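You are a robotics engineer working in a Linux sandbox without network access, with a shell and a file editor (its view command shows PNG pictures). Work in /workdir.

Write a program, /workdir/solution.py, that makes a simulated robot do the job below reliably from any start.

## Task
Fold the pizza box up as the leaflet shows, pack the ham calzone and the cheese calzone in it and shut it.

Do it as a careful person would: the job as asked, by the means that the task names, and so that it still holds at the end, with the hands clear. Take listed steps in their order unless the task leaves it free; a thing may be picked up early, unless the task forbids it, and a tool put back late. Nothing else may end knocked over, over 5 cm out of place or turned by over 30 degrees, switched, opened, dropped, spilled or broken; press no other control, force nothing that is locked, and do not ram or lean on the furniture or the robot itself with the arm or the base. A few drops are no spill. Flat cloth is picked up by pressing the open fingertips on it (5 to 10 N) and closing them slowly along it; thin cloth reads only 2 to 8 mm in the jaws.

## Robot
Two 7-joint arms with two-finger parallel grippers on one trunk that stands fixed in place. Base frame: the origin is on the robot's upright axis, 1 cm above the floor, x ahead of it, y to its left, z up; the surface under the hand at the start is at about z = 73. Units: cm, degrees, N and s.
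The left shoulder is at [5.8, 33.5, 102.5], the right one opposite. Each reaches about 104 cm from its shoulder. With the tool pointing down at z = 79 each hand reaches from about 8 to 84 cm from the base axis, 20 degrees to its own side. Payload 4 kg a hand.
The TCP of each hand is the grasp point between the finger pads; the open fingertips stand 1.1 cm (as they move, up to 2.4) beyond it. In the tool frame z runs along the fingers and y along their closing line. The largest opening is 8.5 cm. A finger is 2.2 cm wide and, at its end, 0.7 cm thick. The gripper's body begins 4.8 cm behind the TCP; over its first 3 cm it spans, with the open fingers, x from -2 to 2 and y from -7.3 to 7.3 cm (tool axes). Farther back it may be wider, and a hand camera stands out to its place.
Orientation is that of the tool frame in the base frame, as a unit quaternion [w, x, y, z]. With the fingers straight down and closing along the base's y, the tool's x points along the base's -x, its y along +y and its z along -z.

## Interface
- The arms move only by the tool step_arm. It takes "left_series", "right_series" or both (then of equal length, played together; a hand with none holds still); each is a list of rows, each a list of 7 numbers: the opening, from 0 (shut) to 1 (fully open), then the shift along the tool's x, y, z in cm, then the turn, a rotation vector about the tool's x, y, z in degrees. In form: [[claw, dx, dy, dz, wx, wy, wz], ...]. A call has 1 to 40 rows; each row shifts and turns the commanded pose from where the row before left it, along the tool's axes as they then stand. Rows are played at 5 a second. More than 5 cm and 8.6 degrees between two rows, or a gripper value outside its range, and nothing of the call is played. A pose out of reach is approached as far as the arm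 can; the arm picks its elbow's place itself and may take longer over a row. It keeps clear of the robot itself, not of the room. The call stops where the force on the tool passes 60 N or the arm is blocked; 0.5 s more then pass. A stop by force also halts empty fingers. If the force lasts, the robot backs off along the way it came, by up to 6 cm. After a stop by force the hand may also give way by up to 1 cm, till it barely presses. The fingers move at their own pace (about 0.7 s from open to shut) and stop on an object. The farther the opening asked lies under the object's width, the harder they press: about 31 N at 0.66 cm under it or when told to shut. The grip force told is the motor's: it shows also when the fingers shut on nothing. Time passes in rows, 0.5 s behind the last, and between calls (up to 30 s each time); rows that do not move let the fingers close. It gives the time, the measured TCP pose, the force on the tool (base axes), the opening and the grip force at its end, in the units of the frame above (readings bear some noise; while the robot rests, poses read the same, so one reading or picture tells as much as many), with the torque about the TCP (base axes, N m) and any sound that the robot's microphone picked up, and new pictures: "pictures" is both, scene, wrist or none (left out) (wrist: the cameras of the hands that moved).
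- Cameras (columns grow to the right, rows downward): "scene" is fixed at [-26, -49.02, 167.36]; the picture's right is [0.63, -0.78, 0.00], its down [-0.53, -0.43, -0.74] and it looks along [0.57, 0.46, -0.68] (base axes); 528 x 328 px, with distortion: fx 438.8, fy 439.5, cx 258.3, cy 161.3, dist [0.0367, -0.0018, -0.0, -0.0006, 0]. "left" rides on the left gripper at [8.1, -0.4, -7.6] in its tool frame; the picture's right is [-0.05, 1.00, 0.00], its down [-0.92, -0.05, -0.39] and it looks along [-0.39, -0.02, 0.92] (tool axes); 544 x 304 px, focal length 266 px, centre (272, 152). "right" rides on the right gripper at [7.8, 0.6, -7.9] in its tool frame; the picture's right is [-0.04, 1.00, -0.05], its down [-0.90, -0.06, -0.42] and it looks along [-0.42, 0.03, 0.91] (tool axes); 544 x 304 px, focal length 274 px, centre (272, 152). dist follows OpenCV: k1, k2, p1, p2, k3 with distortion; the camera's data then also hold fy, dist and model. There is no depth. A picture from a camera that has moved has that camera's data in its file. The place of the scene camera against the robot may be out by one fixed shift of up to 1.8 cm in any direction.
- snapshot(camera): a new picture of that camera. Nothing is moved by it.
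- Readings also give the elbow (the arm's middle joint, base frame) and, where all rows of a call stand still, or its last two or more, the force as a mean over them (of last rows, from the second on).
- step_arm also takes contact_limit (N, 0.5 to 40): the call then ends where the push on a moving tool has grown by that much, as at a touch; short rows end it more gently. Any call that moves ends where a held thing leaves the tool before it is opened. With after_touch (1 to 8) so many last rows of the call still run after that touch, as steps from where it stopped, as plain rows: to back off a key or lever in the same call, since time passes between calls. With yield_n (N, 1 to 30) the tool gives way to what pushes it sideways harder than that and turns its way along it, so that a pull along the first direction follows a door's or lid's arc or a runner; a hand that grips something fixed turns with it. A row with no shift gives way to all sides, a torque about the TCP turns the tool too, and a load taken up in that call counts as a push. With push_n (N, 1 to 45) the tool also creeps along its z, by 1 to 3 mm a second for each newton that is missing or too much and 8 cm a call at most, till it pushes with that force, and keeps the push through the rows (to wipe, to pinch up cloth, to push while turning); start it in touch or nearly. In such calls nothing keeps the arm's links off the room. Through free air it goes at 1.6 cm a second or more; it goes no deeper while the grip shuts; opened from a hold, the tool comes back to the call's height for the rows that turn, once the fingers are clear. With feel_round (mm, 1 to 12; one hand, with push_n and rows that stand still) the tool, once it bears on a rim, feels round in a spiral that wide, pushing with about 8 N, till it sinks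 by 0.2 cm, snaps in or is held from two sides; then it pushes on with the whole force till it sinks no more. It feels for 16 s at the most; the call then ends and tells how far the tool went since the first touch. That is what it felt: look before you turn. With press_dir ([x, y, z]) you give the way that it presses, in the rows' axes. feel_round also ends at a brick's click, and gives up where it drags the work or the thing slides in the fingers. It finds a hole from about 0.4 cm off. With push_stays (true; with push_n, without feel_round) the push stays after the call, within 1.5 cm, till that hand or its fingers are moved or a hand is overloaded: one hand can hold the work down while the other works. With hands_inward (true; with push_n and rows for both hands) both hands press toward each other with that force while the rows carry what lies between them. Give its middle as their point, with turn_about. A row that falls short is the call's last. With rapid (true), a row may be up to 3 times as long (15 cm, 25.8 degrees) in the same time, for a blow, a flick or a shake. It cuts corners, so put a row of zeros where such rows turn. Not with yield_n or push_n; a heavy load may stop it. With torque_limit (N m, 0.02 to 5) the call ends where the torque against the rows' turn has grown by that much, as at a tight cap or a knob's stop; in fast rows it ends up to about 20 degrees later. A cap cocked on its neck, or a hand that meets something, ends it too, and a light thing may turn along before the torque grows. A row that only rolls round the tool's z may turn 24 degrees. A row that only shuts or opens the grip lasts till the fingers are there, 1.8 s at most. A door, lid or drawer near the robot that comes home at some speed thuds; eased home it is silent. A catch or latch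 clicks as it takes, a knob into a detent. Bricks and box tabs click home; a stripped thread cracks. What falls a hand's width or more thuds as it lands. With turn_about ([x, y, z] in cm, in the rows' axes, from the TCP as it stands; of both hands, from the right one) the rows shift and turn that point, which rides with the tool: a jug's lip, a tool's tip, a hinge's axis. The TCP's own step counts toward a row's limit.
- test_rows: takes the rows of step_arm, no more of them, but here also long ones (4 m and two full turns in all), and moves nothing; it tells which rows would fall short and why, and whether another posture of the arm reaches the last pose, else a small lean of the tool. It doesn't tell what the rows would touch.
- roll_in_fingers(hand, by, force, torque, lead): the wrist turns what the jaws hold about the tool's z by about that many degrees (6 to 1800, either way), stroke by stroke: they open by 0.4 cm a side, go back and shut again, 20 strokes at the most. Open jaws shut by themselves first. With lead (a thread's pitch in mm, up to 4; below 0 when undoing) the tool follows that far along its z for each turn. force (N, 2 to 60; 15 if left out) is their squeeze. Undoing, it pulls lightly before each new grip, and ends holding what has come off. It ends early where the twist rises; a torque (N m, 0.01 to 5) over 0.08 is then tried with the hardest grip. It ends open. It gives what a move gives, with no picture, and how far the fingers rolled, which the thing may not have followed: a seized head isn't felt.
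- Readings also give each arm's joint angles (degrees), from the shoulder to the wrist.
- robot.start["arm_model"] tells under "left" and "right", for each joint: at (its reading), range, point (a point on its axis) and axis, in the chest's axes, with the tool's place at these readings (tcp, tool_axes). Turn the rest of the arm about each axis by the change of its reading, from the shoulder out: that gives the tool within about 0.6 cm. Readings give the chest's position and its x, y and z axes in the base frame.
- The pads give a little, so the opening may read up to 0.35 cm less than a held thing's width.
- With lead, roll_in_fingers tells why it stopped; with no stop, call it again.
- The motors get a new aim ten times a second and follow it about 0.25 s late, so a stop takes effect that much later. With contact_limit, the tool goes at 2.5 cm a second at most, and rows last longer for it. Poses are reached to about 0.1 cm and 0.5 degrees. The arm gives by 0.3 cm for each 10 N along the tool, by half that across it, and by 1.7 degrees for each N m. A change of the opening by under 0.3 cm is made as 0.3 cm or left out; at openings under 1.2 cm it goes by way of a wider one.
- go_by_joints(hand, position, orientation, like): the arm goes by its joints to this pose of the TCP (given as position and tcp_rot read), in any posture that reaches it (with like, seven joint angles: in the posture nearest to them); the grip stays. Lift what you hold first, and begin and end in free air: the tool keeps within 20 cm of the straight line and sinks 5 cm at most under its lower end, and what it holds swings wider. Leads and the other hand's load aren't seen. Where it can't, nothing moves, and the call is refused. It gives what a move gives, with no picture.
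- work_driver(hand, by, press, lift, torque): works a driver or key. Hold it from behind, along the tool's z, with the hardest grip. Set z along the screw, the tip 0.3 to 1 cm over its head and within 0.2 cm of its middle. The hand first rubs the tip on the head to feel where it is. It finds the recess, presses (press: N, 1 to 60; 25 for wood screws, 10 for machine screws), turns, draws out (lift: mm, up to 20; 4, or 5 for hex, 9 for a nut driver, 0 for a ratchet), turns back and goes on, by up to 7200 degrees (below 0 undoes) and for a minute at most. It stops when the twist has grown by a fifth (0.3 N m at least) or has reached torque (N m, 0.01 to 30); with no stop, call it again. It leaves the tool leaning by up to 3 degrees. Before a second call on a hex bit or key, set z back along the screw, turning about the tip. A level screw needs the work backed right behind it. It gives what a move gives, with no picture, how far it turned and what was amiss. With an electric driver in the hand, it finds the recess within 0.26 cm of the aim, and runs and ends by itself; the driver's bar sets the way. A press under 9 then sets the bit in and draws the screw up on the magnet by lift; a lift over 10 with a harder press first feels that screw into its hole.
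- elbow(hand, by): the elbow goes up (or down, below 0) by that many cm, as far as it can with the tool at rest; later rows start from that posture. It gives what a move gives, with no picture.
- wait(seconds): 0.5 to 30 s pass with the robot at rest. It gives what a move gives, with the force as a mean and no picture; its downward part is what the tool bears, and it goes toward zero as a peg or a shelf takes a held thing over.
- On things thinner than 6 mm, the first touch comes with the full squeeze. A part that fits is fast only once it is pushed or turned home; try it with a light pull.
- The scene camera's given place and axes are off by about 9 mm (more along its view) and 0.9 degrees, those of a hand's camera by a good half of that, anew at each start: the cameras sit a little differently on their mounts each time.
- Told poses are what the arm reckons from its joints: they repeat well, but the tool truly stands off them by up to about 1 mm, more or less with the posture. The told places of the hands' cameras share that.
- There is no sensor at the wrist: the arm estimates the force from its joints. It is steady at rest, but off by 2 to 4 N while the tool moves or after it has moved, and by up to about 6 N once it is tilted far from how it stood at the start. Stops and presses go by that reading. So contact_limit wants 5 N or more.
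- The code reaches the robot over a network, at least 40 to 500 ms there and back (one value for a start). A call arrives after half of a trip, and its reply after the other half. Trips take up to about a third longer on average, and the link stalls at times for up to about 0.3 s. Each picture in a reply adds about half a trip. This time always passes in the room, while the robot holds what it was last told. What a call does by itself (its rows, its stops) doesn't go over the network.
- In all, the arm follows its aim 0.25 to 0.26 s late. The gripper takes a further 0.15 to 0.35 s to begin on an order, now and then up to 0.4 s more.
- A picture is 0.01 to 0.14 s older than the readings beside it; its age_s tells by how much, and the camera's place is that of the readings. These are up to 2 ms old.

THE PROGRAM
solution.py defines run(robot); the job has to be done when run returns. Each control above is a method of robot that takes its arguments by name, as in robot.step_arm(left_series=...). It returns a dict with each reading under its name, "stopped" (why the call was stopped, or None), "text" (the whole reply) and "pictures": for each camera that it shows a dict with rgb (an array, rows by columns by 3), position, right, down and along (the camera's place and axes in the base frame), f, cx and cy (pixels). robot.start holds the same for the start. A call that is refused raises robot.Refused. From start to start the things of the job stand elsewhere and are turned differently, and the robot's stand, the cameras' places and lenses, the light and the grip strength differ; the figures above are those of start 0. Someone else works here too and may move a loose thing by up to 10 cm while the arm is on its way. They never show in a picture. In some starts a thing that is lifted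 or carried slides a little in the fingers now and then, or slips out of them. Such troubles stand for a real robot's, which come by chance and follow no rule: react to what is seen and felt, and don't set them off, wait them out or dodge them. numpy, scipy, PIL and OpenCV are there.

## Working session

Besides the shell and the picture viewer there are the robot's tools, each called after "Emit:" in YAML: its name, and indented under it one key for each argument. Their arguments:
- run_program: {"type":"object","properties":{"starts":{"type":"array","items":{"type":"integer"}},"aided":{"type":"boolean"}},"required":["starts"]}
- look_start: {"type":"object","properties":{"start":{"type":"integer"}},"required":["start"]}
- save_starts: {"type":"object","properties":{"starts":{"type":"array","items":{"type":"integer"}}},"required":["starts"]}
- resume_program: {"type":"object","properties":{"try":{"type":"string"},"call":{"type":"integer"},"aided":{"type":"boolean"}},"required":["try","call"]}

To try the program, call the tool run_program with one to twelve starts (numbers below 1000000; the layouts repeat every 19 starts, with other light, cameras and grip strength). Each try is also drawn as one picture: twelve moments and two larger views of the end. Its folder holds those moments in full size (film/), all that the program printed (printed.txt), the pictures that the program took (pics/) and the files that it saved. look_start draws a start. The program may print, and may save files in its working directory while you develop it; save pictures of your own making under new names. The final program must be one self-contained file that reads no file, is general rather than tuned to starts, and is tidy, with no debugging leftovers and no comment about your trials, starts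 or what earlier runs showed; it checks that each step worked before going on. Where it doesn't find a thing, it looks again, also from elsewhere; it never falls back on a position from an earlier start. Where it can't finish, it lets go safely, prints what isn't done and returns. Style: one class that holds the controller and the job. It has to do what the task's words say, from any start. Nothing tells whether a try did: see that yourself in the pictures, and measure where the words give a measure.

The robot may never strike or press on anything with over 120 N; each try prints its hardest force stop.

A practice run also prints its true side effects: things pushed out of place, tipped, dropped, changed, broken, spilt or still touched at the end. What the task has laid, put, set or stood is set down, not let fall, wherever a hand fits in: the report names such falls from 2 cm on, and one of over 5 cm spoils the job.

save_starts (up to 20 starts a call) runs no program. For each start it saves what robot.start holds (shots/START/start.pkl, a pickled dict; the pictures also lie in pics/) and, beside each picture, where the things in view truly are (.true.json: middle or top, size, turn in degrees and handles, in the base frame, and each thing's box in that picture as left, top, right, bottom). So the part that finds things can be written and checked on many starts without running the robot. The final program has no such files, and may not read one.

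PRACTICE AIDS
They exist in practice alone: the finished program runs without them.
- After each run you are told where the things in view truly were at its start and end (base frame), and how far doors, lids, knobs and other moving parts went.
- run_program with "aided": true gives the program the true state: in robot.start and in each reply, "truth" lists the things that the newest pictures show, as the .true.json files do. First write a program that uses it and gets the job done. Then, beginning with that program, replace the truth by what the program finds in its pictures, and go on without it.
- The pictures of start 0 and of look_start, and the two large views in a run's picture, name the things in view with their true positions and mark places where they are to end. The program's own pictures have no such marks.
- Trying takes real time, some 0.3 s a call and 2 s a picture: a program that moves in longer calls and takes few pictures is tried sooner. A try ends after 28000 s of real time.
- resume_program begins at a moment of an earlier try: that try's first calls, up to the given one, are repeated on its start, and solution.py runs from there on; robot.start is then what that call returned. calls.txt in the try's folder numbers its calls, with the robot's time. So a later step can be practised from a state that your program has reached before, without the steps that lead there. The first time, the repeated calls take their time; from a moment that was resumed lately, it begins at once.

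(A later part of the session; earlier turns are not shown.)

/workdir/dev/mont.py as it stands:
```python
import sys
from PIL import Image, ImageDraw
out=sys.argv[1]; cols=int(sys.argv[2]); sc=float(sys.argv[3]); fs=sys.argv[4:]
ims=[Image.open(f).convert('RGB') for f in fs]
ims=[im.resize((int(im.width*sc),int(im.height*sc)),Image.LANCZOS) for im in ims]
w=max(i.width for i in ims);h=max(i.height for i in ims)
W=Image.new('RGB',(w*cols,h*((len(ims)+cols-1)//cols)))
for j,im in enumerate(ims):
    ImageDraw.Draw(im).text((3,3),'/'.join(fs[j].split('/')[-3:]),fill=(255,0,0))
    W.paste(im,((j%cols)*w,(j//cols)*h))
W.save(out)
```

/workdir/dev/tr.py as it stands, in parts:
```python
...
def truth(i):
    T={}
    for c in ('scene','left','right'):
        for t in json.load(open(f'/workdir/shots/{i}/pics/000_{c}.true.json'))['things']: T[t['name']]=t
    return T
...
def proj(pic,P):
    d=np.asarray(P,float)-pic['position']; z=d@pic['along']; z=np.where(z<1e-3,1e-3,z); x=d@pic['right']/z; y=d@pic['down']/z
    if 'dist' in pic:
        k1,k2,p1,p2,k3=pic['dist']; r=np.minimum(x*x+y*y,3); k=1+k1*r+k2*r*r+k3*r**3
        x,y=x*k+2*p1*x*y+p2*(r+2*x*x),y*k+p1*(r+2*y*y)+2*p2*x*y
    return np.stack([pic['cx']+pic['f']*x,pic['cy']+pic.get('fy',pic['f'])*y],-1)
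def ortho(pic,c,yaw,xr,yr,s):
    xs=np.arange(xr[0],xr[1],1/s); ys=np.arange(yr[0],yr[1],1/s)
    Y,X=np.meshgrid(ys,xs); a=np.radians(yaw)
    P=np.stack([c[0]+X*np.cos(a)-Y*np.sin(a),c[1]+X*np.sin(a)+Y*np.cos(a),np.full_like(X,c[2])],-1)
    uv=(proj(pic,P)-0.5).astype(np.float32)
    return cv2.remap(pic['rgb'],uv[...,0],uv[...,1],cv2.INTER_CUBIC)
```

View /workdir/v/a.png

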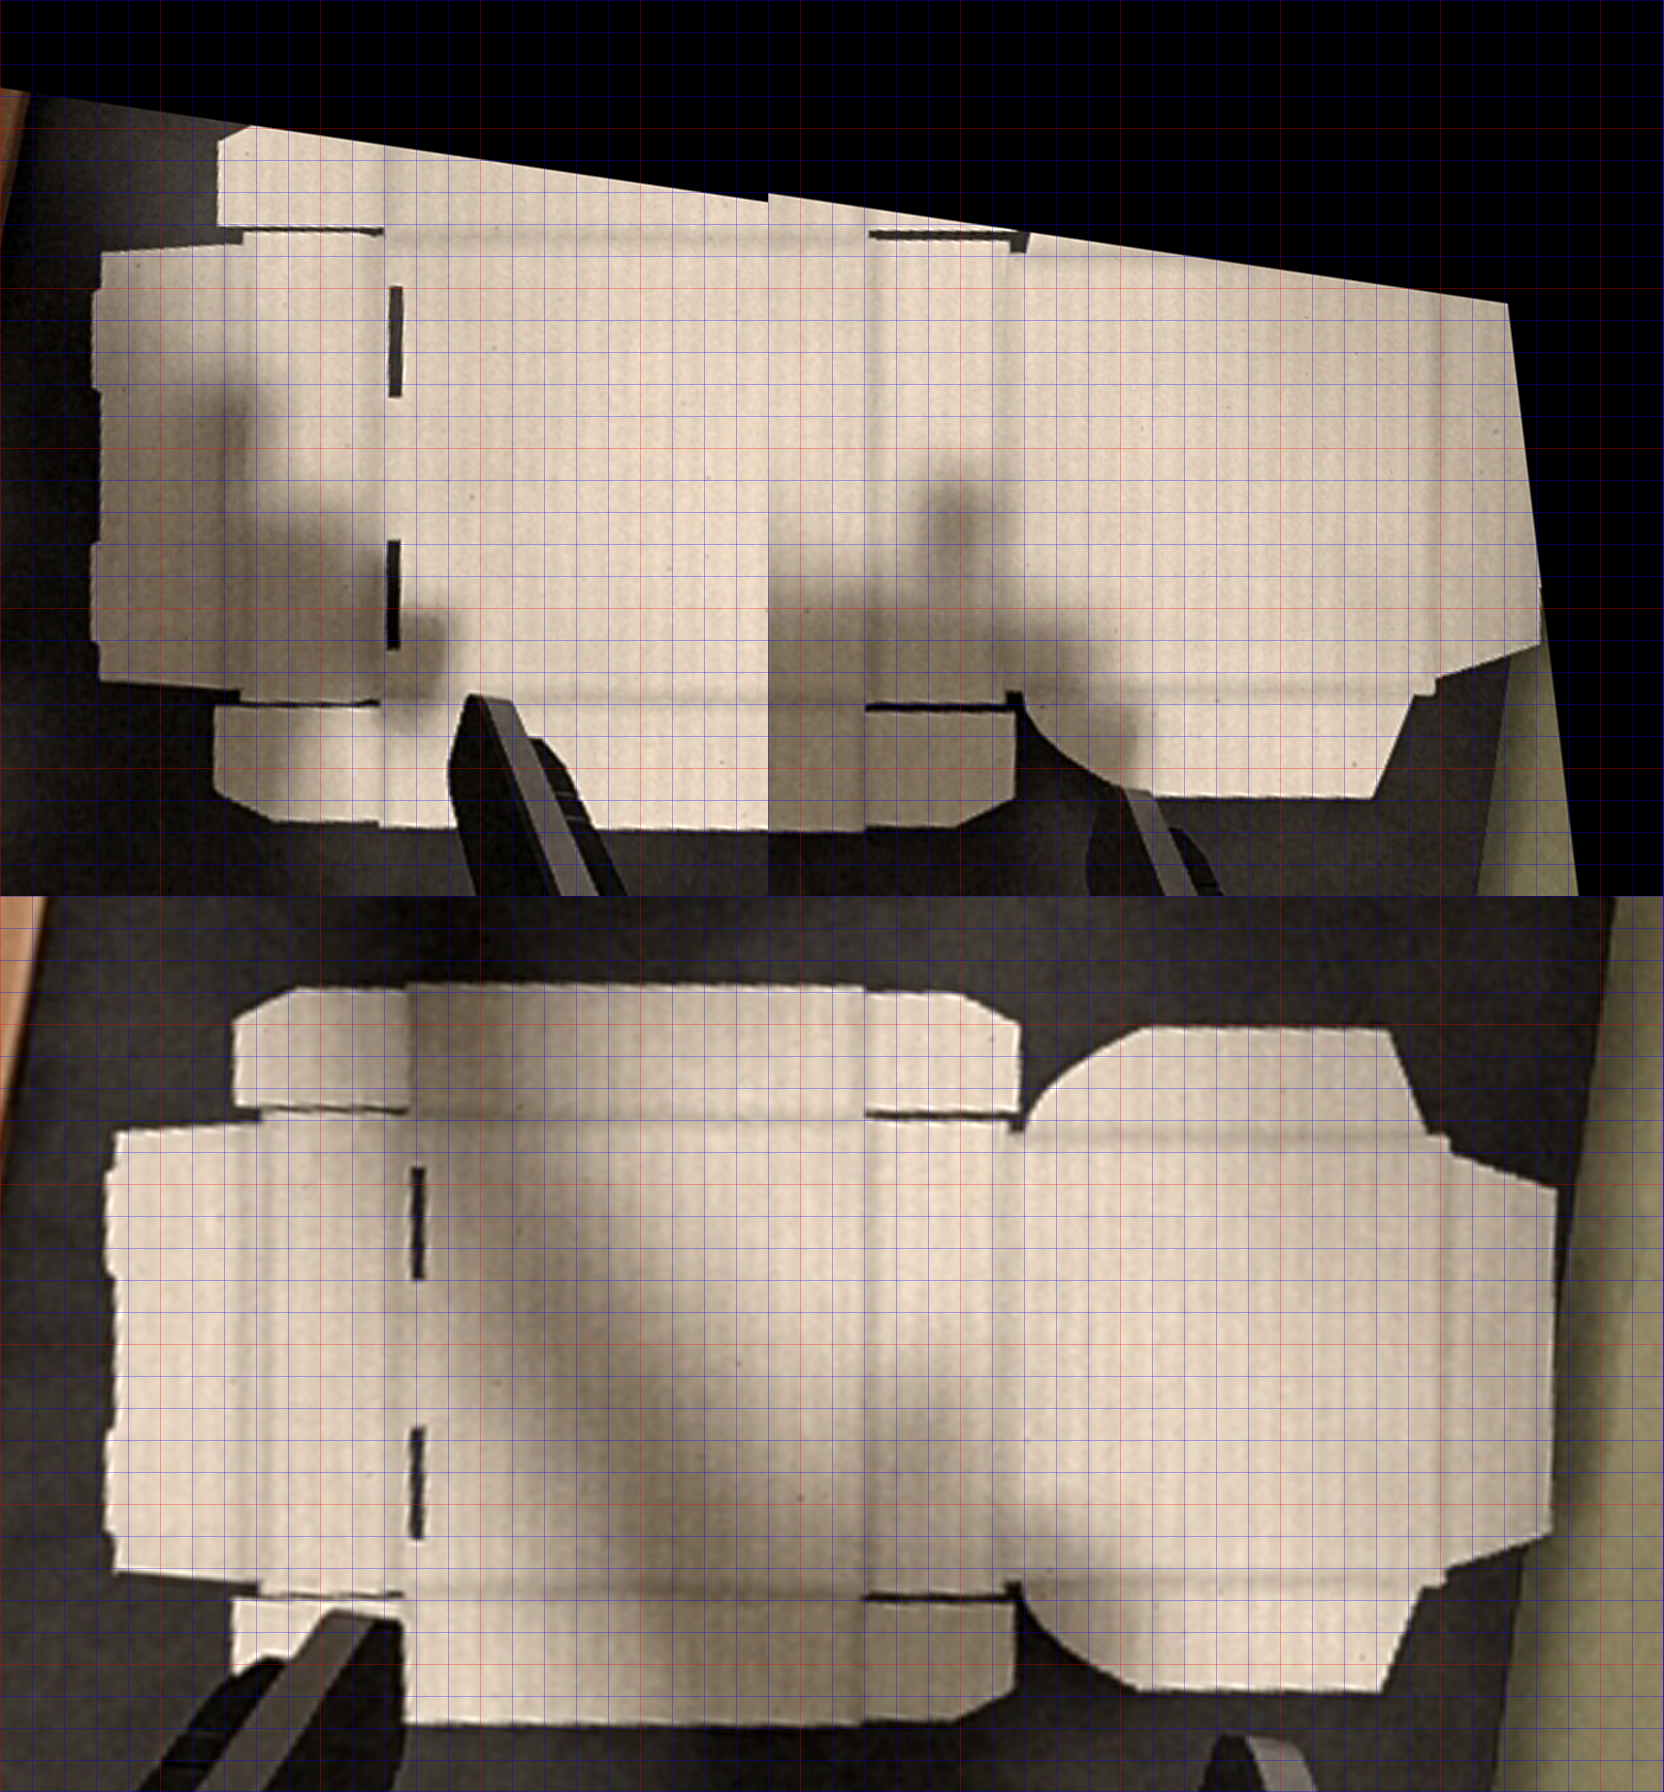

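```bash
cd /workdir/dev; python3 - <<'E'
from tr import *
import pickle
o=[]
for i,h,ax in ((8,'right',0),(12,'right',0),(18,'right',0),(7,'right',1)):
    d=pickle.load(open(f'../shots/{i}/start.pkl','rb')); p=d['pictures']['scene']; c=np.array(d[h+'_position'])
    s=18
    U,Z=np.meshgrid(np.arange(-12,12,1/s),np.arange(-28,4,1/s))
    P=np.stack([c[0]-U*(ax==0),c[1]+U*(ax==1),c[2]-Z],-1)
    uv=(proj(p,P)-0.5).astype(np.float32)
    im=cv2.remap(p['rgb'],uv[...,0],uv[...,1],cv2.INTER_CUBIC)
    im=(255*(im/255)**0.5).astype(np.uint8)
    for k in range(0,24,2): im[:,k*s]=(255,0,0) if k==12 else (0,0,255)
    for k in range(0,32,2): im[k*s]=(255,0,0) if k in(8,18,28) else (0,0,255)
    o.append(im)
cv2.imwrite('../v/a.png',np.hstack(o)[:,:,::-1])
E
```

```text
(no output)
```

View /workdir/v/a.png

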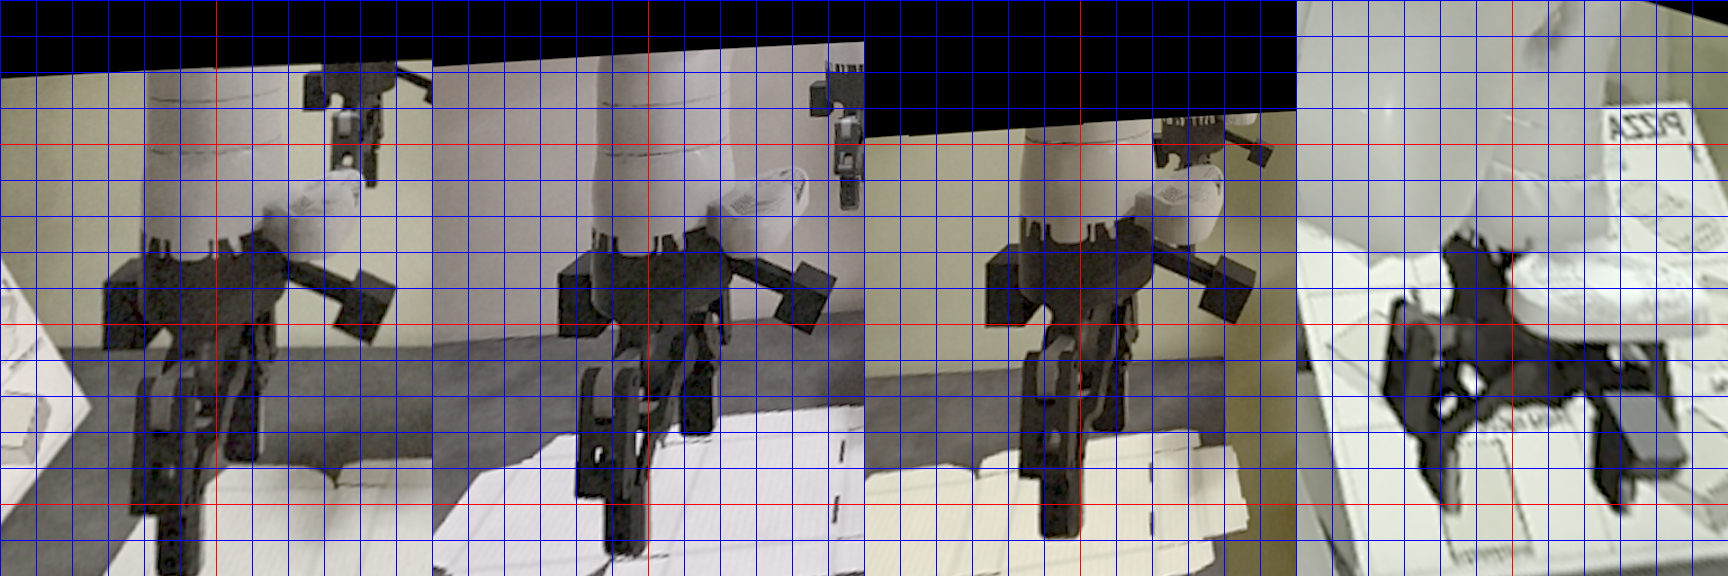

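```bash
cd /workdir && cat > dev/base1.py <<'E'
import numpy as np, pickle, time
from scipy.spatial.transform import Rotation as Rot
np.set_printoptions(precision=2,suppress=True,linewidth=200)
def quat2R(q): return Rot.from_quat([q[1],q[2],q[3],q[0]]).as_matrix()
def frame(z, y):
    z=np.array(z,float); z/=np.linalg.norm(z); y=np.array(y,float); y-=z*(y@z); y/=np.linalg.norm(y)
    return np.column_stack([np.cross(y,z),y,z])
def rot(ax,deg): return Rot.from_rotvec(np.array(ax,float)*np.radians(deg)).as_matrix()
X,Y,Z=np.eye(3)
def ori(yaw=0,lx=0,ly=0):
    """box frame. yaw 0: camera to the box front, closing along box x. lx, ly: wrist leans to +x, +y."""
    R=rot(Z,yaw)@frame([0,0,-1],[-1,0,0]); a=np.hypot(lx,ly)
    return R if a==0 else rot(np.array([-ly,lx,0])/a,a)@R
SH={'left side':'LS','right side':'RS','left front ear':'LFE','right front ear':'RFE','left back ear':'LBE','right back ear':'RBE','front wall':'FW','wall top':'WT','inner wall':'IW','back wall':'BW','lid':'LID','left lid wing':'LW','right lid wing':'RW','lid flap':'FL'}
TIP=2.4
class B:
    def __init__(s,robot):
        s.r=robot; s.last=robot.start; s.grip={h:min(1,max(0,robot.start[h+'_width']/8.5)) for h in('left','right')}
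        s.cmd={h:s.pose(h) for h in s.grip}; s.T={}; s.o=None
        s.see(robot.start); 
    def see(s,rep,quiet=False):
        T={t['name'].replace('pizza box ',''):t for t in rep.get('truth') or []}; s.T.update(T)
        if 'pizza box' in T and s.o is None: s.setbox()
        b=T.get('pizza box')
        if not quiet: print('   #',' '.join(f"{v}={T[k]['now']:.0f}" for k,v in SH.items() if k in T), (b['centre'],b['yaw'],b['tilt']) if b else '')
    def setbox(s):
        b=s.T['pizza box']; s.o=np.array([*b['centre'][:2],(sum(b['foot_top_z'])+b['centre'][2])/3-0.15]); s.Rb=rot(Z,b['yaw'])
    def look(s,cam='scene'): s.see(s.r.snapshot(camera=cam))
    def pose(s,h): return np.array(s.last[h+'_position'],float), quat2R(s.last[h+'_tcp_rot'])
    def W(s,p,R,g=None,tip=(0,0,TIP),v=4):
        Rw=s.Rb@R; return (s.o+s.Rb@np.array(p,float)-Rw@np.array(tip,float),Rw,g,v)
    def rows(s,h,wps):
        p0,R0=s.cmd[h]; rows=[]
        for p,R,g,v in wps:
            p=p0 if p is None else np.array(p,float); R=R0 if R is None else R
            if g is not None: s.grip[h]=g
            rv=Rot.from_matrix(R0.T@R).as_rotvec()
            n=int(max(1,np.ceil(np.linalg.norm(p-p0)/v-1e-6),np.ceil(np.degrees(np.linalg.norm(rv))/8)))
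            for i in range(n):
                Ri=R0@Rot.from_rotvec(rv*i/n).as_matrix()
                rows.append([float(x) for x in (s.grip[h],*(Ri.T@(p-p0)/n),*np.degrees(rv/n))])
            p0,R0=p,R
        s.cmd[h]=(p0,R0); return rows
    def go(s,left=None,right=None,tag='',**kw):
        S={h:s.rows(h,w) for h,w in(('left',left),('right',right)) if w}
        n=max(map(len,S.values()))
        for h in S: S[h]+=[[s.grip[h],0,0,0,0,0,0]]*(n-len(S[h]))
        for k in range(0,n,40):
            s.last=s.r.step_arm(**{h+'_series':S[h][k:k+40] for h in S},**kw)
            if s.last['stopped']:
                print('STOP',s.last['stopped'])
                for h in S: s.cmd[h]=s.pose(h)
                break
        if 'push_n' in kw or 'yield_n' in kw:
            for h in S: s.cmd[h]=s.pose(h)
        s.rep(tag)
        if kw.get('pictures'): s.see(s.last)
        return s.last
    def rep(s,tag=''):
        out=f"{tag} t={s.last['t']}"
        for h in ('left','right'):
            p,R=s.pose(h)
            out+=f" | {h[0]} tip{s.Rb.T@(p+R@[0,0,TIP]-s.o)} err{s.Rb.T@(p-s.cmd[h][0])} F{np.round(s.Rb.T@s.last[h+'_wrist_force'],0)} w{s.last[h+'_width']}"
        print(out)
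        known=('stopped','text','t','truth','pictures','chest position','chest axes')
        ex={k:v for k,v in s.last.items() if k not in known and not k.startswith(('left_','right_')) and 'joints allow' not in k}
        if ex: print('   EX',ex)
HOLD=(None,None,None,1)
E
cat dev/base1.py > solution.py; cat >> solution.py <<'E'
def run(robot):
    b=B(robot); W=b.W
    RL=ori(0,-25); RR=ori()
    b.go([W([-4,0,2],RL,0)],[W([13.5,0,1.5],RR,0)],'pre')
    b.go(right=[W([13.5,0,-1],RR,v=0.15)],tag='touch',contact_limit=5)
    print(b.last['text'])
    b.go(right=[HOLD]*3,tag='hold')
    b.go(right=[HOLD]*3,tag='hold')
    b.go(right=[W([13.5,0,0.5],RR,v=0.5)],tag='up')
    b.go([W([-4,0,-1],RL,v=0.15)],tag='touch',contact_limit=6)
    b.go([HOLD]*5,tag='press',push_n=20,push_stays=True,pictures='scene')
    print(b.last['text'])
    b.go(right=[W([13.5,0,0.03],RR,v=0.2)],tag='down')
    t=(0,0.7,TIP)
    b.go(right=[W([11.8,0,0.03],RR,tip=t,v=0.2)],tag='edge',pictures='both')
    for a in (10,20,30,45):
        b.go(right=[W([7.65+4.15*np.cos(np.radians(a)),0,0.03+3.5*np.sin(np.radians(min(a,20)))],RR,tip=t,v=0.2)],tag=f'a{a}',pictures='both')
    b.go(right=[W([13,0,1.2],RR,tip=t,v=0.5)],tag='back'); b.see(b.last); b.look()
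E
```

```text
(no output)
```

Emit:
run_program:
  starts: [13]
  aided: true

```text
start 13: the program ran to its end; ended at 65 s after 19 calls; force stops 0; side effects: none; picture: runs/004_start13/film.png
truly, at the start (base frame, cm): pizza box middle [56.8, 14.8, 73.4], turned -101.0 degrees; ham calzone middle [70.0, -11.2, 75.5], turned 156.0 degrees; pizza box inside top [56.9, 14.8, 73.6], turned -101.0 degrees; cheese calzone middle [81.3, -9.4, 75.5], turned -67.0 degrees; pizza box left front ear middle [48.9, 26.4, 73.4], turned to -0.0 degrees (shut 90.0, open 0.0); pizza box front wall middle [47.1, 16.7, 73.4], turned to -0.0 degrees (shut 90.0, open 0.0); pizza box wall top middle [44.7, 17.2, 73.4], turned to -0.0 degrees (shut 90.0, open 0.0); pizza box inner wall middle [42.3, 17.7, 73.4], turned to -0.0 degrees (shut 90.0, open 0.0); pizza box left side middle [58.7, 24.4, 73.4], turned to 0.0 degrees (shut 90.0, open 0.0); pizza box right front ear middle [45.0, 7.2, 73.4], turned to -0.0 degrees (shut 90.0, open 0.0); pizza box left back ear middle [68.3, 22.5, 73.4], turned to 0.0 degrees (shut 90.0, open 0.0); pizza box right side middle [54.8, 5.2, 73.4], turned to 0.0 degrees (shut 90.0, open 0.0); pizza box back wall middle [66.4, 12.9, 73.4], turned to -0.0 degrees (shut 90.0, open 0.0); pizza box right back ear middle [64.4, 3.3, 73.4], turned to 0.0 degrees (shut 90.0, open 0.0); pizza box left lid wing middle [77.5, 19.6, 73.4], turned to 0.0 degrees (shut 90.0, open 0.0); baking board middle [75.4, -11.7, 73.8], turned 98.0 degrees
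truly, at the end (base frame, cm): pizza box middle [56.8, 15.0, 73.5], turned -102.0 degrees; ham calzone middle [70.0, -11.2, 75.5], turned 156.0 degrees; pizza box inside top [56.9, 14.9, 73.6], turned -102.0 degrees; cheese calzone middle [81.3, -9.4, 75.5], turned -67.0 degrees; pizza box right side middle [54.8, 5.3, 73.5], turned to -0.0 degrees (shut 90.0, open 0.0); pizza box right back ear middle [64.3, 3.4, 73.5], turned to 0.0 degrees (shut 90.0, open 0.0); pizza box right front ear middle [44.9, 7.4, 73.4], turned to 0.0 degrees (shut 90.0, open 0.0); pizza box left side middle [58.7, 24.6, 73.5], turned to -0.0 degrees (shut 90.0, open 0.0); pizza box front wall middle [47.1, 16.9, 73.4], turned to 0.0 degrees (shut 90.0, open 0.0); pizza box left front ear middle [48.9, 26.6, 73.5], turned to 0.0 degrees (shut 90.0, open 0.0); pizza box wall top middle [44.7, 17.4, 73.4], turned to -0.0 degrees (shut 90.0, open 0.0); pizza box back wall middle [66.4, 13.0, 73.5], turned to -0.0 degrees (shut 90.0, open 0.0); pizza box inner wall middle [42.3, 17.9, 73.4], turned to -0.0 degrees (shut 90.0, open 0.0); pizza box right lid wing middle [74.0, 2.4, 73.4], turned to 0.0 degrees (shut 90.0, open 0.0); pizza box left back ear middle [68.3, 22.6, 73.5], turned to 0.0 degrees (shut 90.0, open 0.0); pizza box lid middle [75.5, 11.1, 73.4], turned to 0.0 degrees (shut 90.0, open 0.0)
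truly, parts that move: pizza box left front ear turns from 90 (shut) to 0 (open) degrees: -0 at the start, -0 to -0 on the way, 0 at the end; pizza box front wall turns from 90 (shut) to 0 (open) degrees: -0 at the start, -0 to -0 on the way, 0 at the end; pizza box wall top turns from 90 (shut) to 0 (open) degrees: -0 at the start, -0 to -0 on the way, -0 at the end; pizza box inner wall turns from 90 (shut) to 0 (open) degrees: -0 at the start, -0 to -0 on the way, -0 at the end; pizza box left side turns from 90 (shut) to 0 (open) degrees: 0 at the start, 0 to 0 on the way, -0 at the end; pizza box right front ear turns from 90 (shut) to 0 (open) degrees: -0 at the start, -0 to -0 on the way, 0 at the end; pizza box left back ear turns from 90 (shut) to 0 (open) degrees: 0 at the start, 0 to 0 on the way, 0 at the end; pizza box right side turns from 90 (shut) to 0 (open) degrees: 0 at the start, 0 to 0 on the way, -0 at the end
-0.01, -0.01, 102.47]
chest axes: [[1.0, 0.0, 0.0], [0.0, 1.0, 0.0], [0.0, 0.0, 1.0]]
hardest press of base, trunk or arm so far: 71 N
stops so far: 2
down t=55.0 | l tip[-4.49 -4.29 11.61] err[ 0.28  0.08 -1.48] F[1. 2. 0.] w0.0 | r tip[13.48  0.   -0.  ] err[-0.01  0.   -0.03] F[0. 0. 2.] w0.0
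   EX {'hardest press of base, trunk or arm so far': '71 N', 'stops so far': 2}
edge t=56.7 | l tip[-4.5  -4.28 11.65] err[ 0.27  0.09 -1.44] F[1. 2. 0.] w0.0 | r tip[12.57 -0.   -0.  ] err[ 0.07 -0.   -0.03] F[ 2. -0.  2.] w0.0
   EX {'hardest press of base, trunk or arm so far': '71 N', 'stops so far': 2}
   # LS=0 RS=0 LFE=-0 RFE=-0 LBE=0 RBE=0 FW=-0 WT=-0 IW=-0 BW=-0 LID=0 RW=0 ([56.8, 14.8, 73.4], -101.0, 0)
a10 t=58.3 | l tip[-4.5  -4.27 11.65] err[ 0.27  0.1  -1.44] F[1. 2. 0.] w0.0 | r tip[12.4  -0.05  0.6 ] err[-0.03 -0.05 -0.04] F[ 1. -1. -3.] w0.0
   EX {'hardest press of base, trunk or arm so far': '71 N', 'stops so far': 2}
   # LS=-0 RS=-0 LFE=0 RFE=0 LBE=0 RBE=0 FW=0 WT=-0 IW=-0 BW=-0 LID=0 RW=0 ([56.8, 15.0, 73.5], -102.0, 0)
a20 t=59.9 | l tip[-4.5  -4.27 11.65] err[ 0.27  0.1  -1.44] F[ 1.  2. -0.] w0.0 | r tip[12.23  0.02  1.16] err[-0.01  0.02 -0.07] F[ 1. -1. -2.] w0.0
   EX {'hardest press of base, trunk or arm so far': '71 N', 'stops so far': 2}
   # LS=-0 RS=-0 LFE=0 RFE=0 LBE=0 RBE=0 FW=0 WT=-0 IW=-0 BW=-0 LID=0 RW=0 ([56.8, 15.0, 73.5], -102.0, 0)
a30 t=61.1 | l tip[-4.5  -4.27 11.65] err[ 0.27  0.1  -1.44] F[1. 2. 0.] w0.0 | r tip[12.02 -0.01  1.14] err[ 0.09 -0.   -0.09] F[ 2. -0. -1.] w0.0
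   EX {'hardest press of base, trunk or arm so far': '71 N', 'stops so far': 2}
   # LS=-0 RS=-0 LFE=0 RFE=0 LBE=0 RBE=0 FW=0 WT=-0 IW=-0 BW=-0 LID=0 RW=0 ([56.8, 15.0, 73.5], -102.0, 0)
a45 t=62.7 | l tip[-4.5  -4.27 11.65] err[ 0.27  0.1  -1.44] F[1. 2. 0.] w0.0 | r tip[11.3  -0.08  1.15] err[ 0.03 -0.08 -0.08] F[ 2. -1.  0.] w0.0
   EX {'hardest press of base, trunk or arm so far': '71 N', 'stops so far': 2}
   # LS=-0 RS=-0 LFE=0 RFE=0 LBE=0 RBE=0 FW=0 WT=-0 IW=-0 BW=-0 LID=0 RW=0 ([56.8, 15.0, 73.5], -102.0, 0)
back t=64.5 | l tip[-4.5  -4.27 11.65] err[ 0.27  0.1  -1.44] F[1. 2. 0.] w0.0 | r tip[13.69 -0.01  1.13] err[ 0.   -0.01 -0.07] F[-4. -0. -2.] w0.0
   EX {'hardest press of base, trunk or arm so far': '71 N', 'stops so far': 2}
   # LS=-0 RS=-0 LFE=0 RFE=0 LBE=0 RBE=0 FW=0 WT=-0 IW=-0 BW=-0 LID=0 RW=0 ([56.8, 15.0, 73.5], -102.0, 0)
   # LS=-0 RS=-0 LFE=0 RFE=0 LBE=0 RBE=0 FW=0 WT=-0 IW=-0 BW=-0 LID=0 RW=0 ([56.8, 15.0, 73.5], -102.0, 0)
```

```bash
cd /workdir; d=$(ls -d runs/* | tail -1); cat $d/printed.txt | grep -v -E "^(chest|right_(el|jo|fi|tcp)|left_(el|jo|fi|tcp))"; python3 dev/mont.py v/a.png 3 1 $(ls $d/pics/*.png | tail -12)
```

```text
   # LS=0 RS=0 LFE=-0 RFE=-0 LBE=0 RBE=0 FW=-0 WT=-0 IW=-0 BW=-0 LW=0 ([56.8, 14.8, 73.4], -101.0, 0)
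STOP stopped in row 5 (left hand): the arm was blocked (upper arm on something outside); the commanded pose is now the measured one
pre t=2.3 | l tip[-6.08 -5.96 18.57] err[0. 0. 0.] F[-1.  0. -1.] w0.0 | r tip[30.16 -0.1  20.98] err[0. 0. 0.] F[-1. -1. -0.] w0.0
   EX {'the left upper arm leant on something, up to 74 N': '', 'hardest press of base, trunk or arm so far': '71 N', 'stops so far': 1, 'stopped in row 5 (left hand)': 'the arm was blocked (upper arm on something outside); the commanded pose is now the measured one'}
STOP stopped in row 18 (right hand): the force on the tool changed by as much as was asked; the commanded pose now lies on the row's line, as far along as the tool got
touch t=41.2 | l tip[-6.07 -5.95 18.55] err[ 0.01  0.01 -0.02] F[-1.  0. -1.] w0.0 | r tip[14.42  0.05  0.02] err[0. 0. 0.] F[-0. -0.  0.] w0.0
   EX {'hardest press of base, trunk or arm so far': '71 N', 'stops so far': 1, 'stopped in row 18 (right hand)': "the force on the tool changed by as much as was asked; the commanded pose now lies on the row's line, as far along as the tool got"}
t: 41.2
left_position: [52.12, 22.26, 94.2]
left_wrist_force: [0.5, 1.3, -0.7]
left_wrist_torque: [-0.1, 0.14, -0.21]
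left_width: 0.0
right_position: [54.1, 0.65, 75.7]
right_wrist_force: [-0.3, 0.3, 0.3]
right_wrist_torque: [-0.01, -0.14, 0.06]
right_width: 0.0
right joints allow a turn about the tool's z of: [340.0, -80.0]
hardest press of base, trunk or arm so far: 71 N
stops so far: 1
stopped in row 18 (right hand): the force on the tool changed by as much as was asked; the commanded pose now lies on the row's line, as far along as the tool got
hold t=42.4 | l tip[-6.07 -5.95 18.55] err[ 0.01  0.01 -0.02] F[-1.  0. -1.] w0.0 | r tip[14.43  0.07  0.02] err[0.02 0.02 0.  ] F[ 0. -0. -0.] w0.0
   EX {'hardest press of base, trunk or arm so far': '71 N', 'stops so far': 1}
hold t=43.7 | l tip[-6.07 -5.95 18.55] err[ 0.01  0.01 -0.02] F[-1.  0. -1.] w0.0 | r tip[14.43  0.07  0.02] err[0.02 0.02 0.  ] F[-0. -0. -0.] w0.0
   EX {'hardest press of base, trunk or arm so far': '71 N', 'stops so far': 1}
up t=44.9 | l tip[-6.07 -5.95 18.55] err[ 0.01  0.01 -0.02] F[-1.  0. -1.] w0.0 | r tip[13.48 -0.02  0.45] err[-0.01 -0.02 -0.05] F[-1. -1. -3.] w0.0
   EX {'hardest press of base, trunk or arm so far': '71 N', 'stops so far': 1}
STOP stopped in row 29 (left hand): the arm was blocked (upper arm on something outside); the commanded pose is now the measured one
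touch t=52.0 | l tip[-5.28 -4.51 16.06] err[0. 0. 0.] F[ 1.  2. -0.] w0.0 | r tip[13.53 -0.02  0.44] err[ 0.04 -0.02 -0.06] F[ 0. -0. -1.] w0.0
   EX {'the left upper arm leant on something, up to 68 N': '', 'hardest press of base, trunk or arm so far': '71 N', 'stops so far': 2, 'stopped in row 29 (left hand)': 'the arm was blocked (upper arm on something outside); the commanded pose is now the measured one'}
press t=53.7 | l tip[-4.76 -4.38 13.09] err[0. 0. 0.] F[-0.  2.  1.] w0.0 | r tip[13.52 -0.02  0.44] err[ 0.03 -0.02 -0.06] F[ 0. -0. -1.] w0.0
   EX {'hardest press of base, trunk or arm so far': '71 N', 'stops so far': 2}
   # LS=0 RS=0 LFE=-0 RFE=-0 LBE=0 RBE=0 FW=-0 WT=-0 IW=-0 BW=-0 LID=0 RW=0 ([56.8, 14.8, 73.4], -101.0, 0)
t: 53.7
left_position: [53.38, 20.76, 88.73]
left_wrist_force: [1.8, -0.1, 0.9]
left_mean force: [2.13, -0.03, 0.02]
left_still pressing with: 20
left_wrist_torque: [0.16, 0.26, -0.09]
left_width: 0.0
right_position: [54.2, 1.52, 76.12]
right_wrist_force: [-0.5, 0.0, -0.9]
right_mean force: [-0.43, -0.06, -0.94]
right_wrist_torque: [-0.04, -0.06, 0.05]
right_width: 0.0
left joints allow a turn about the tool's z of: [50.0, -360.0]
hardest press of base, trunk or arm so far: 71 N
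stops so far: 2
down t=55.0 | l tip[-4.49 -4.29 11.61] err[ 0.28  0.08 -1.48] F[1. 2. 0.] w0.0 | r tip[13.48  0.   -0.  ] err[-0.01  0.   -0.03] F[0. 0. 2.] w0.0
   EX {'hardest press of base, trunk or arm so far': '71 N', 'stops so far': 2}
edge t=56.7 | l tip[-4.5  -4.28 11.65] err[ 0.27  0.09 -1.44] F[1. 2. 0.] w0.0 | r tip[12.57 -0.   -0.  ] err[ 0.07 -0.   -0.03] F[ 2. -0.  2.] w0.0
   EX {'hardest press of base, trunk or arm so far': '71 N', 'stops so far': 2}
   # LS=0 RS=0 LFE=-0 RFE=-0 LBE=0 RBE=0 FW=-0 WT=-0 IW=-0 BW=-0 LID=0 RW=0 ([56.8, 14.8, 73.4], -101.0, 0)
a10 t=58.3 | l tip[-4.5  -4.27 11.65] err[ 0.27  0.1  -1.44] F[1. 2. 0.] w0.0 | r tip[12.4  -0.05  0.6 ] err[-0.03 -0.05 -0.04] F[ 1. -1. -3.] w0.0
   EX {'hardest press of base, trunk or arm so far': '71 N', 'stops so far': 2}
   # LS=-0 RS=-0 LFE=0 RFE=0 LBE=0 RBE=0 FW=0 WT=-0 IW=-0 BW=-0 LID=0 RW=0 ([56.8, 15.0, 73.5], -102.0, 0)
a20 t=59.9 | l tip[-4.5  -4.27 11.65] err[ 0.27  0.1  -1.44] F[ 1.  2. -0.] w0.0 | r tip[12.23  0.02  1.16] err[-0.01  0.02 -0.07] F[ 1. -1. -2.] w0.0
   EX {'hardest press of base, trunk or arm so far': '71 N', 'stops so far': 2}
   # LS=-0 RS=-0 LFE=0 RFE=0 LBE=0 RBE=0 FW=0 WT=-0 IW=-0 BW=-0 LID=0 RW=0 ([56.8, 15.0, 73.5], -102.0, 0)
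a30 t=61.1 | l tip[-4.5  -4.27 11.65] err[ 0.27  0.1  -1.44] F[1. 2. 0.] w0.0 | r tip[12.02 -0.01  1.14] err[ 0.09 -0.   -0.09] F[ 2. -0. -1.] w0.0
   EX {'hardest press of base, trunk or arm so far': '71 N', 'stops so far': 2}
   # LS=-0 RS=-0 LFE=0 RFE=0 LBE=0 RBE=0 FW=0 WT=-0 IW=-0 BW=-0 LID=0 RW=0 ([56.8, 15.0, 73.5], -102.0, 0)
a45 t=62.7 | l tip[-4.5  -4.27 11.65] err[ 0.27  0.1  -1.44] F[1. 2. 0.] w0.0 | r tip[11.3  -0.08  1.15] err[ 0.03 -0.08 -0.08] F[ 2. -1.  0.] w0.0
   EX {'hardest press of base, trunk or arm so far': '71 N', 'stops so far': 2}
   # LS=-0 RS=-0 LFE=0 RFE=0 LBE=0 RBE=0 FW=0 WT=-0 IW=-0 BW=-0 LID=0 RW=0 ([56.8, 15.0, 73.5], -102.0, 0)
back t=64.5 | l tip[-4.5  -4.27 11.65] err[ 0.27  0.1  -1.44] F[1. 2. 0.] w0.0 | r tip[13.69 -0.01  1.13] err[ 0.   -0.01 -0.07] F[-4. -0. -2.] w0.0
   EX {'hardest press of base, trunk or arm so far': '71 N', 'stops so far': 2}
   # LS=-0 RS=-0 LFE=0 RFE=0 LBE=0 RBE=0 FW=0 WT=-0 IW=-0 BW=-0 LID=0 RW=0 ([56.8, 15.0, 73.5], -102.0, 0)
   # LS=-0 RS=-0 LFE=0 RFE=0 LBE=0 RBE=0 FW=0 WT=-0 IW=-0 BW=-0 LID=0 RW=0 ([56.8, 15.0, 73.5], -102.0, 0)
```

View /workdir/v/a.png

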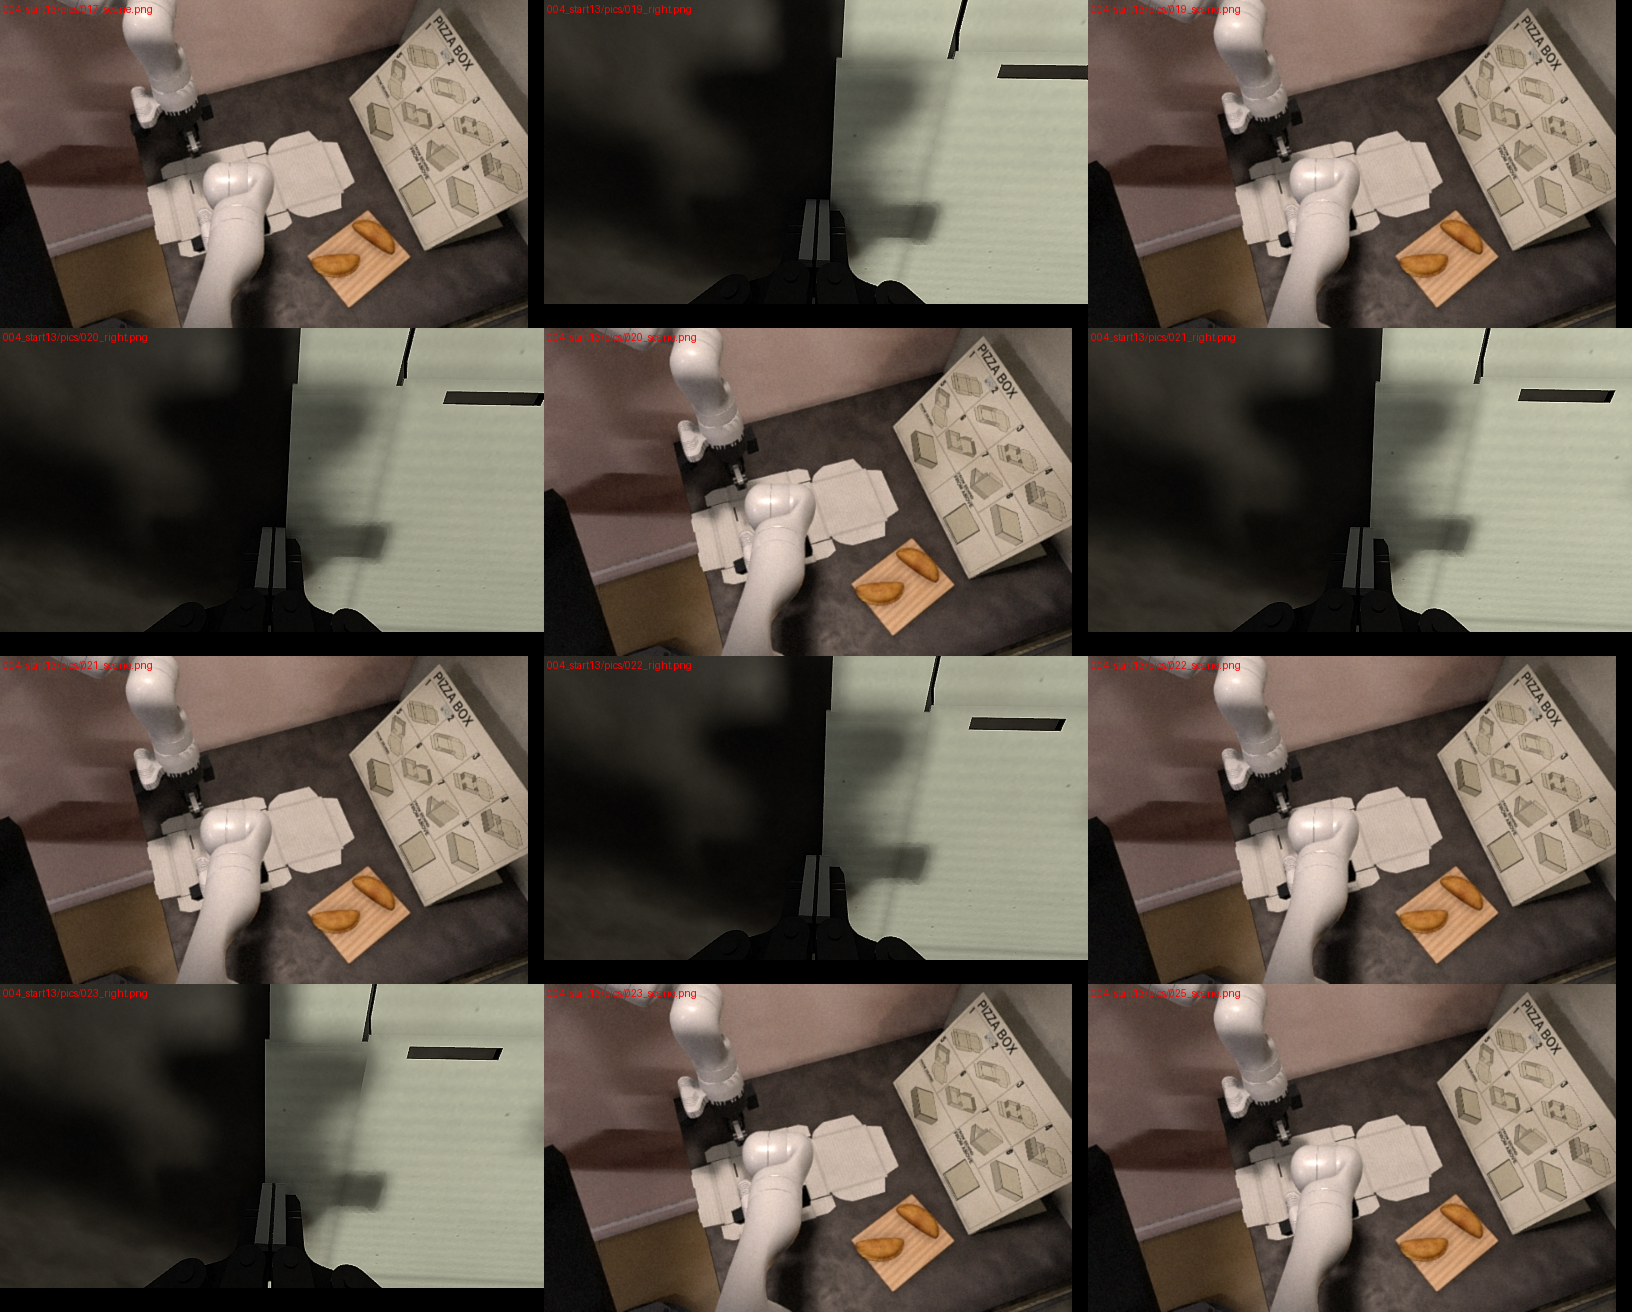

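```bash
cd /workdir/dev; python3 - <<'E'
from tr import *
import pickle
o=[]
s=3
for i in range(19):
    d=pickle.load(open(f'../shots/{i}/start.pkl','rb')); z=truth(i)['pizza box']['foot_top_z'][0]
    im=ortho(d['pictures']['scene'],[0,0,z],0,(15,120),(-40,70),s)
    im=(255*(im/255)**0.65).astype(np.uint8)
    for x in range(20,120,20): im[(x-15)*s,::4]=(0,255,255)
    for y in range(-40,70,20): im[::4,(y+40)*s]=(0,255,255) if y else (255,255,0)
    for sy,c in((33.3,(0,255,0)),(-33.3,(255,0,0))):
        for r in (71,86): cv2.circle(im,(int((sy+40)*s),int((6-15)*s)),r*s,c,1)
    im=im[::-1,::-1].copy(); cv2.putText(im,str(i),(5,25),0,0.9,(255,255,0),2)
    o.append(im)
o.append(o[0]*0)
cv2.imwrite('../v/a.png',np.vstack([np.hstack(o[k:k+5]) for k in range(0,20,5)])[:,:,::-1])
E
```

```text
(no output)
```

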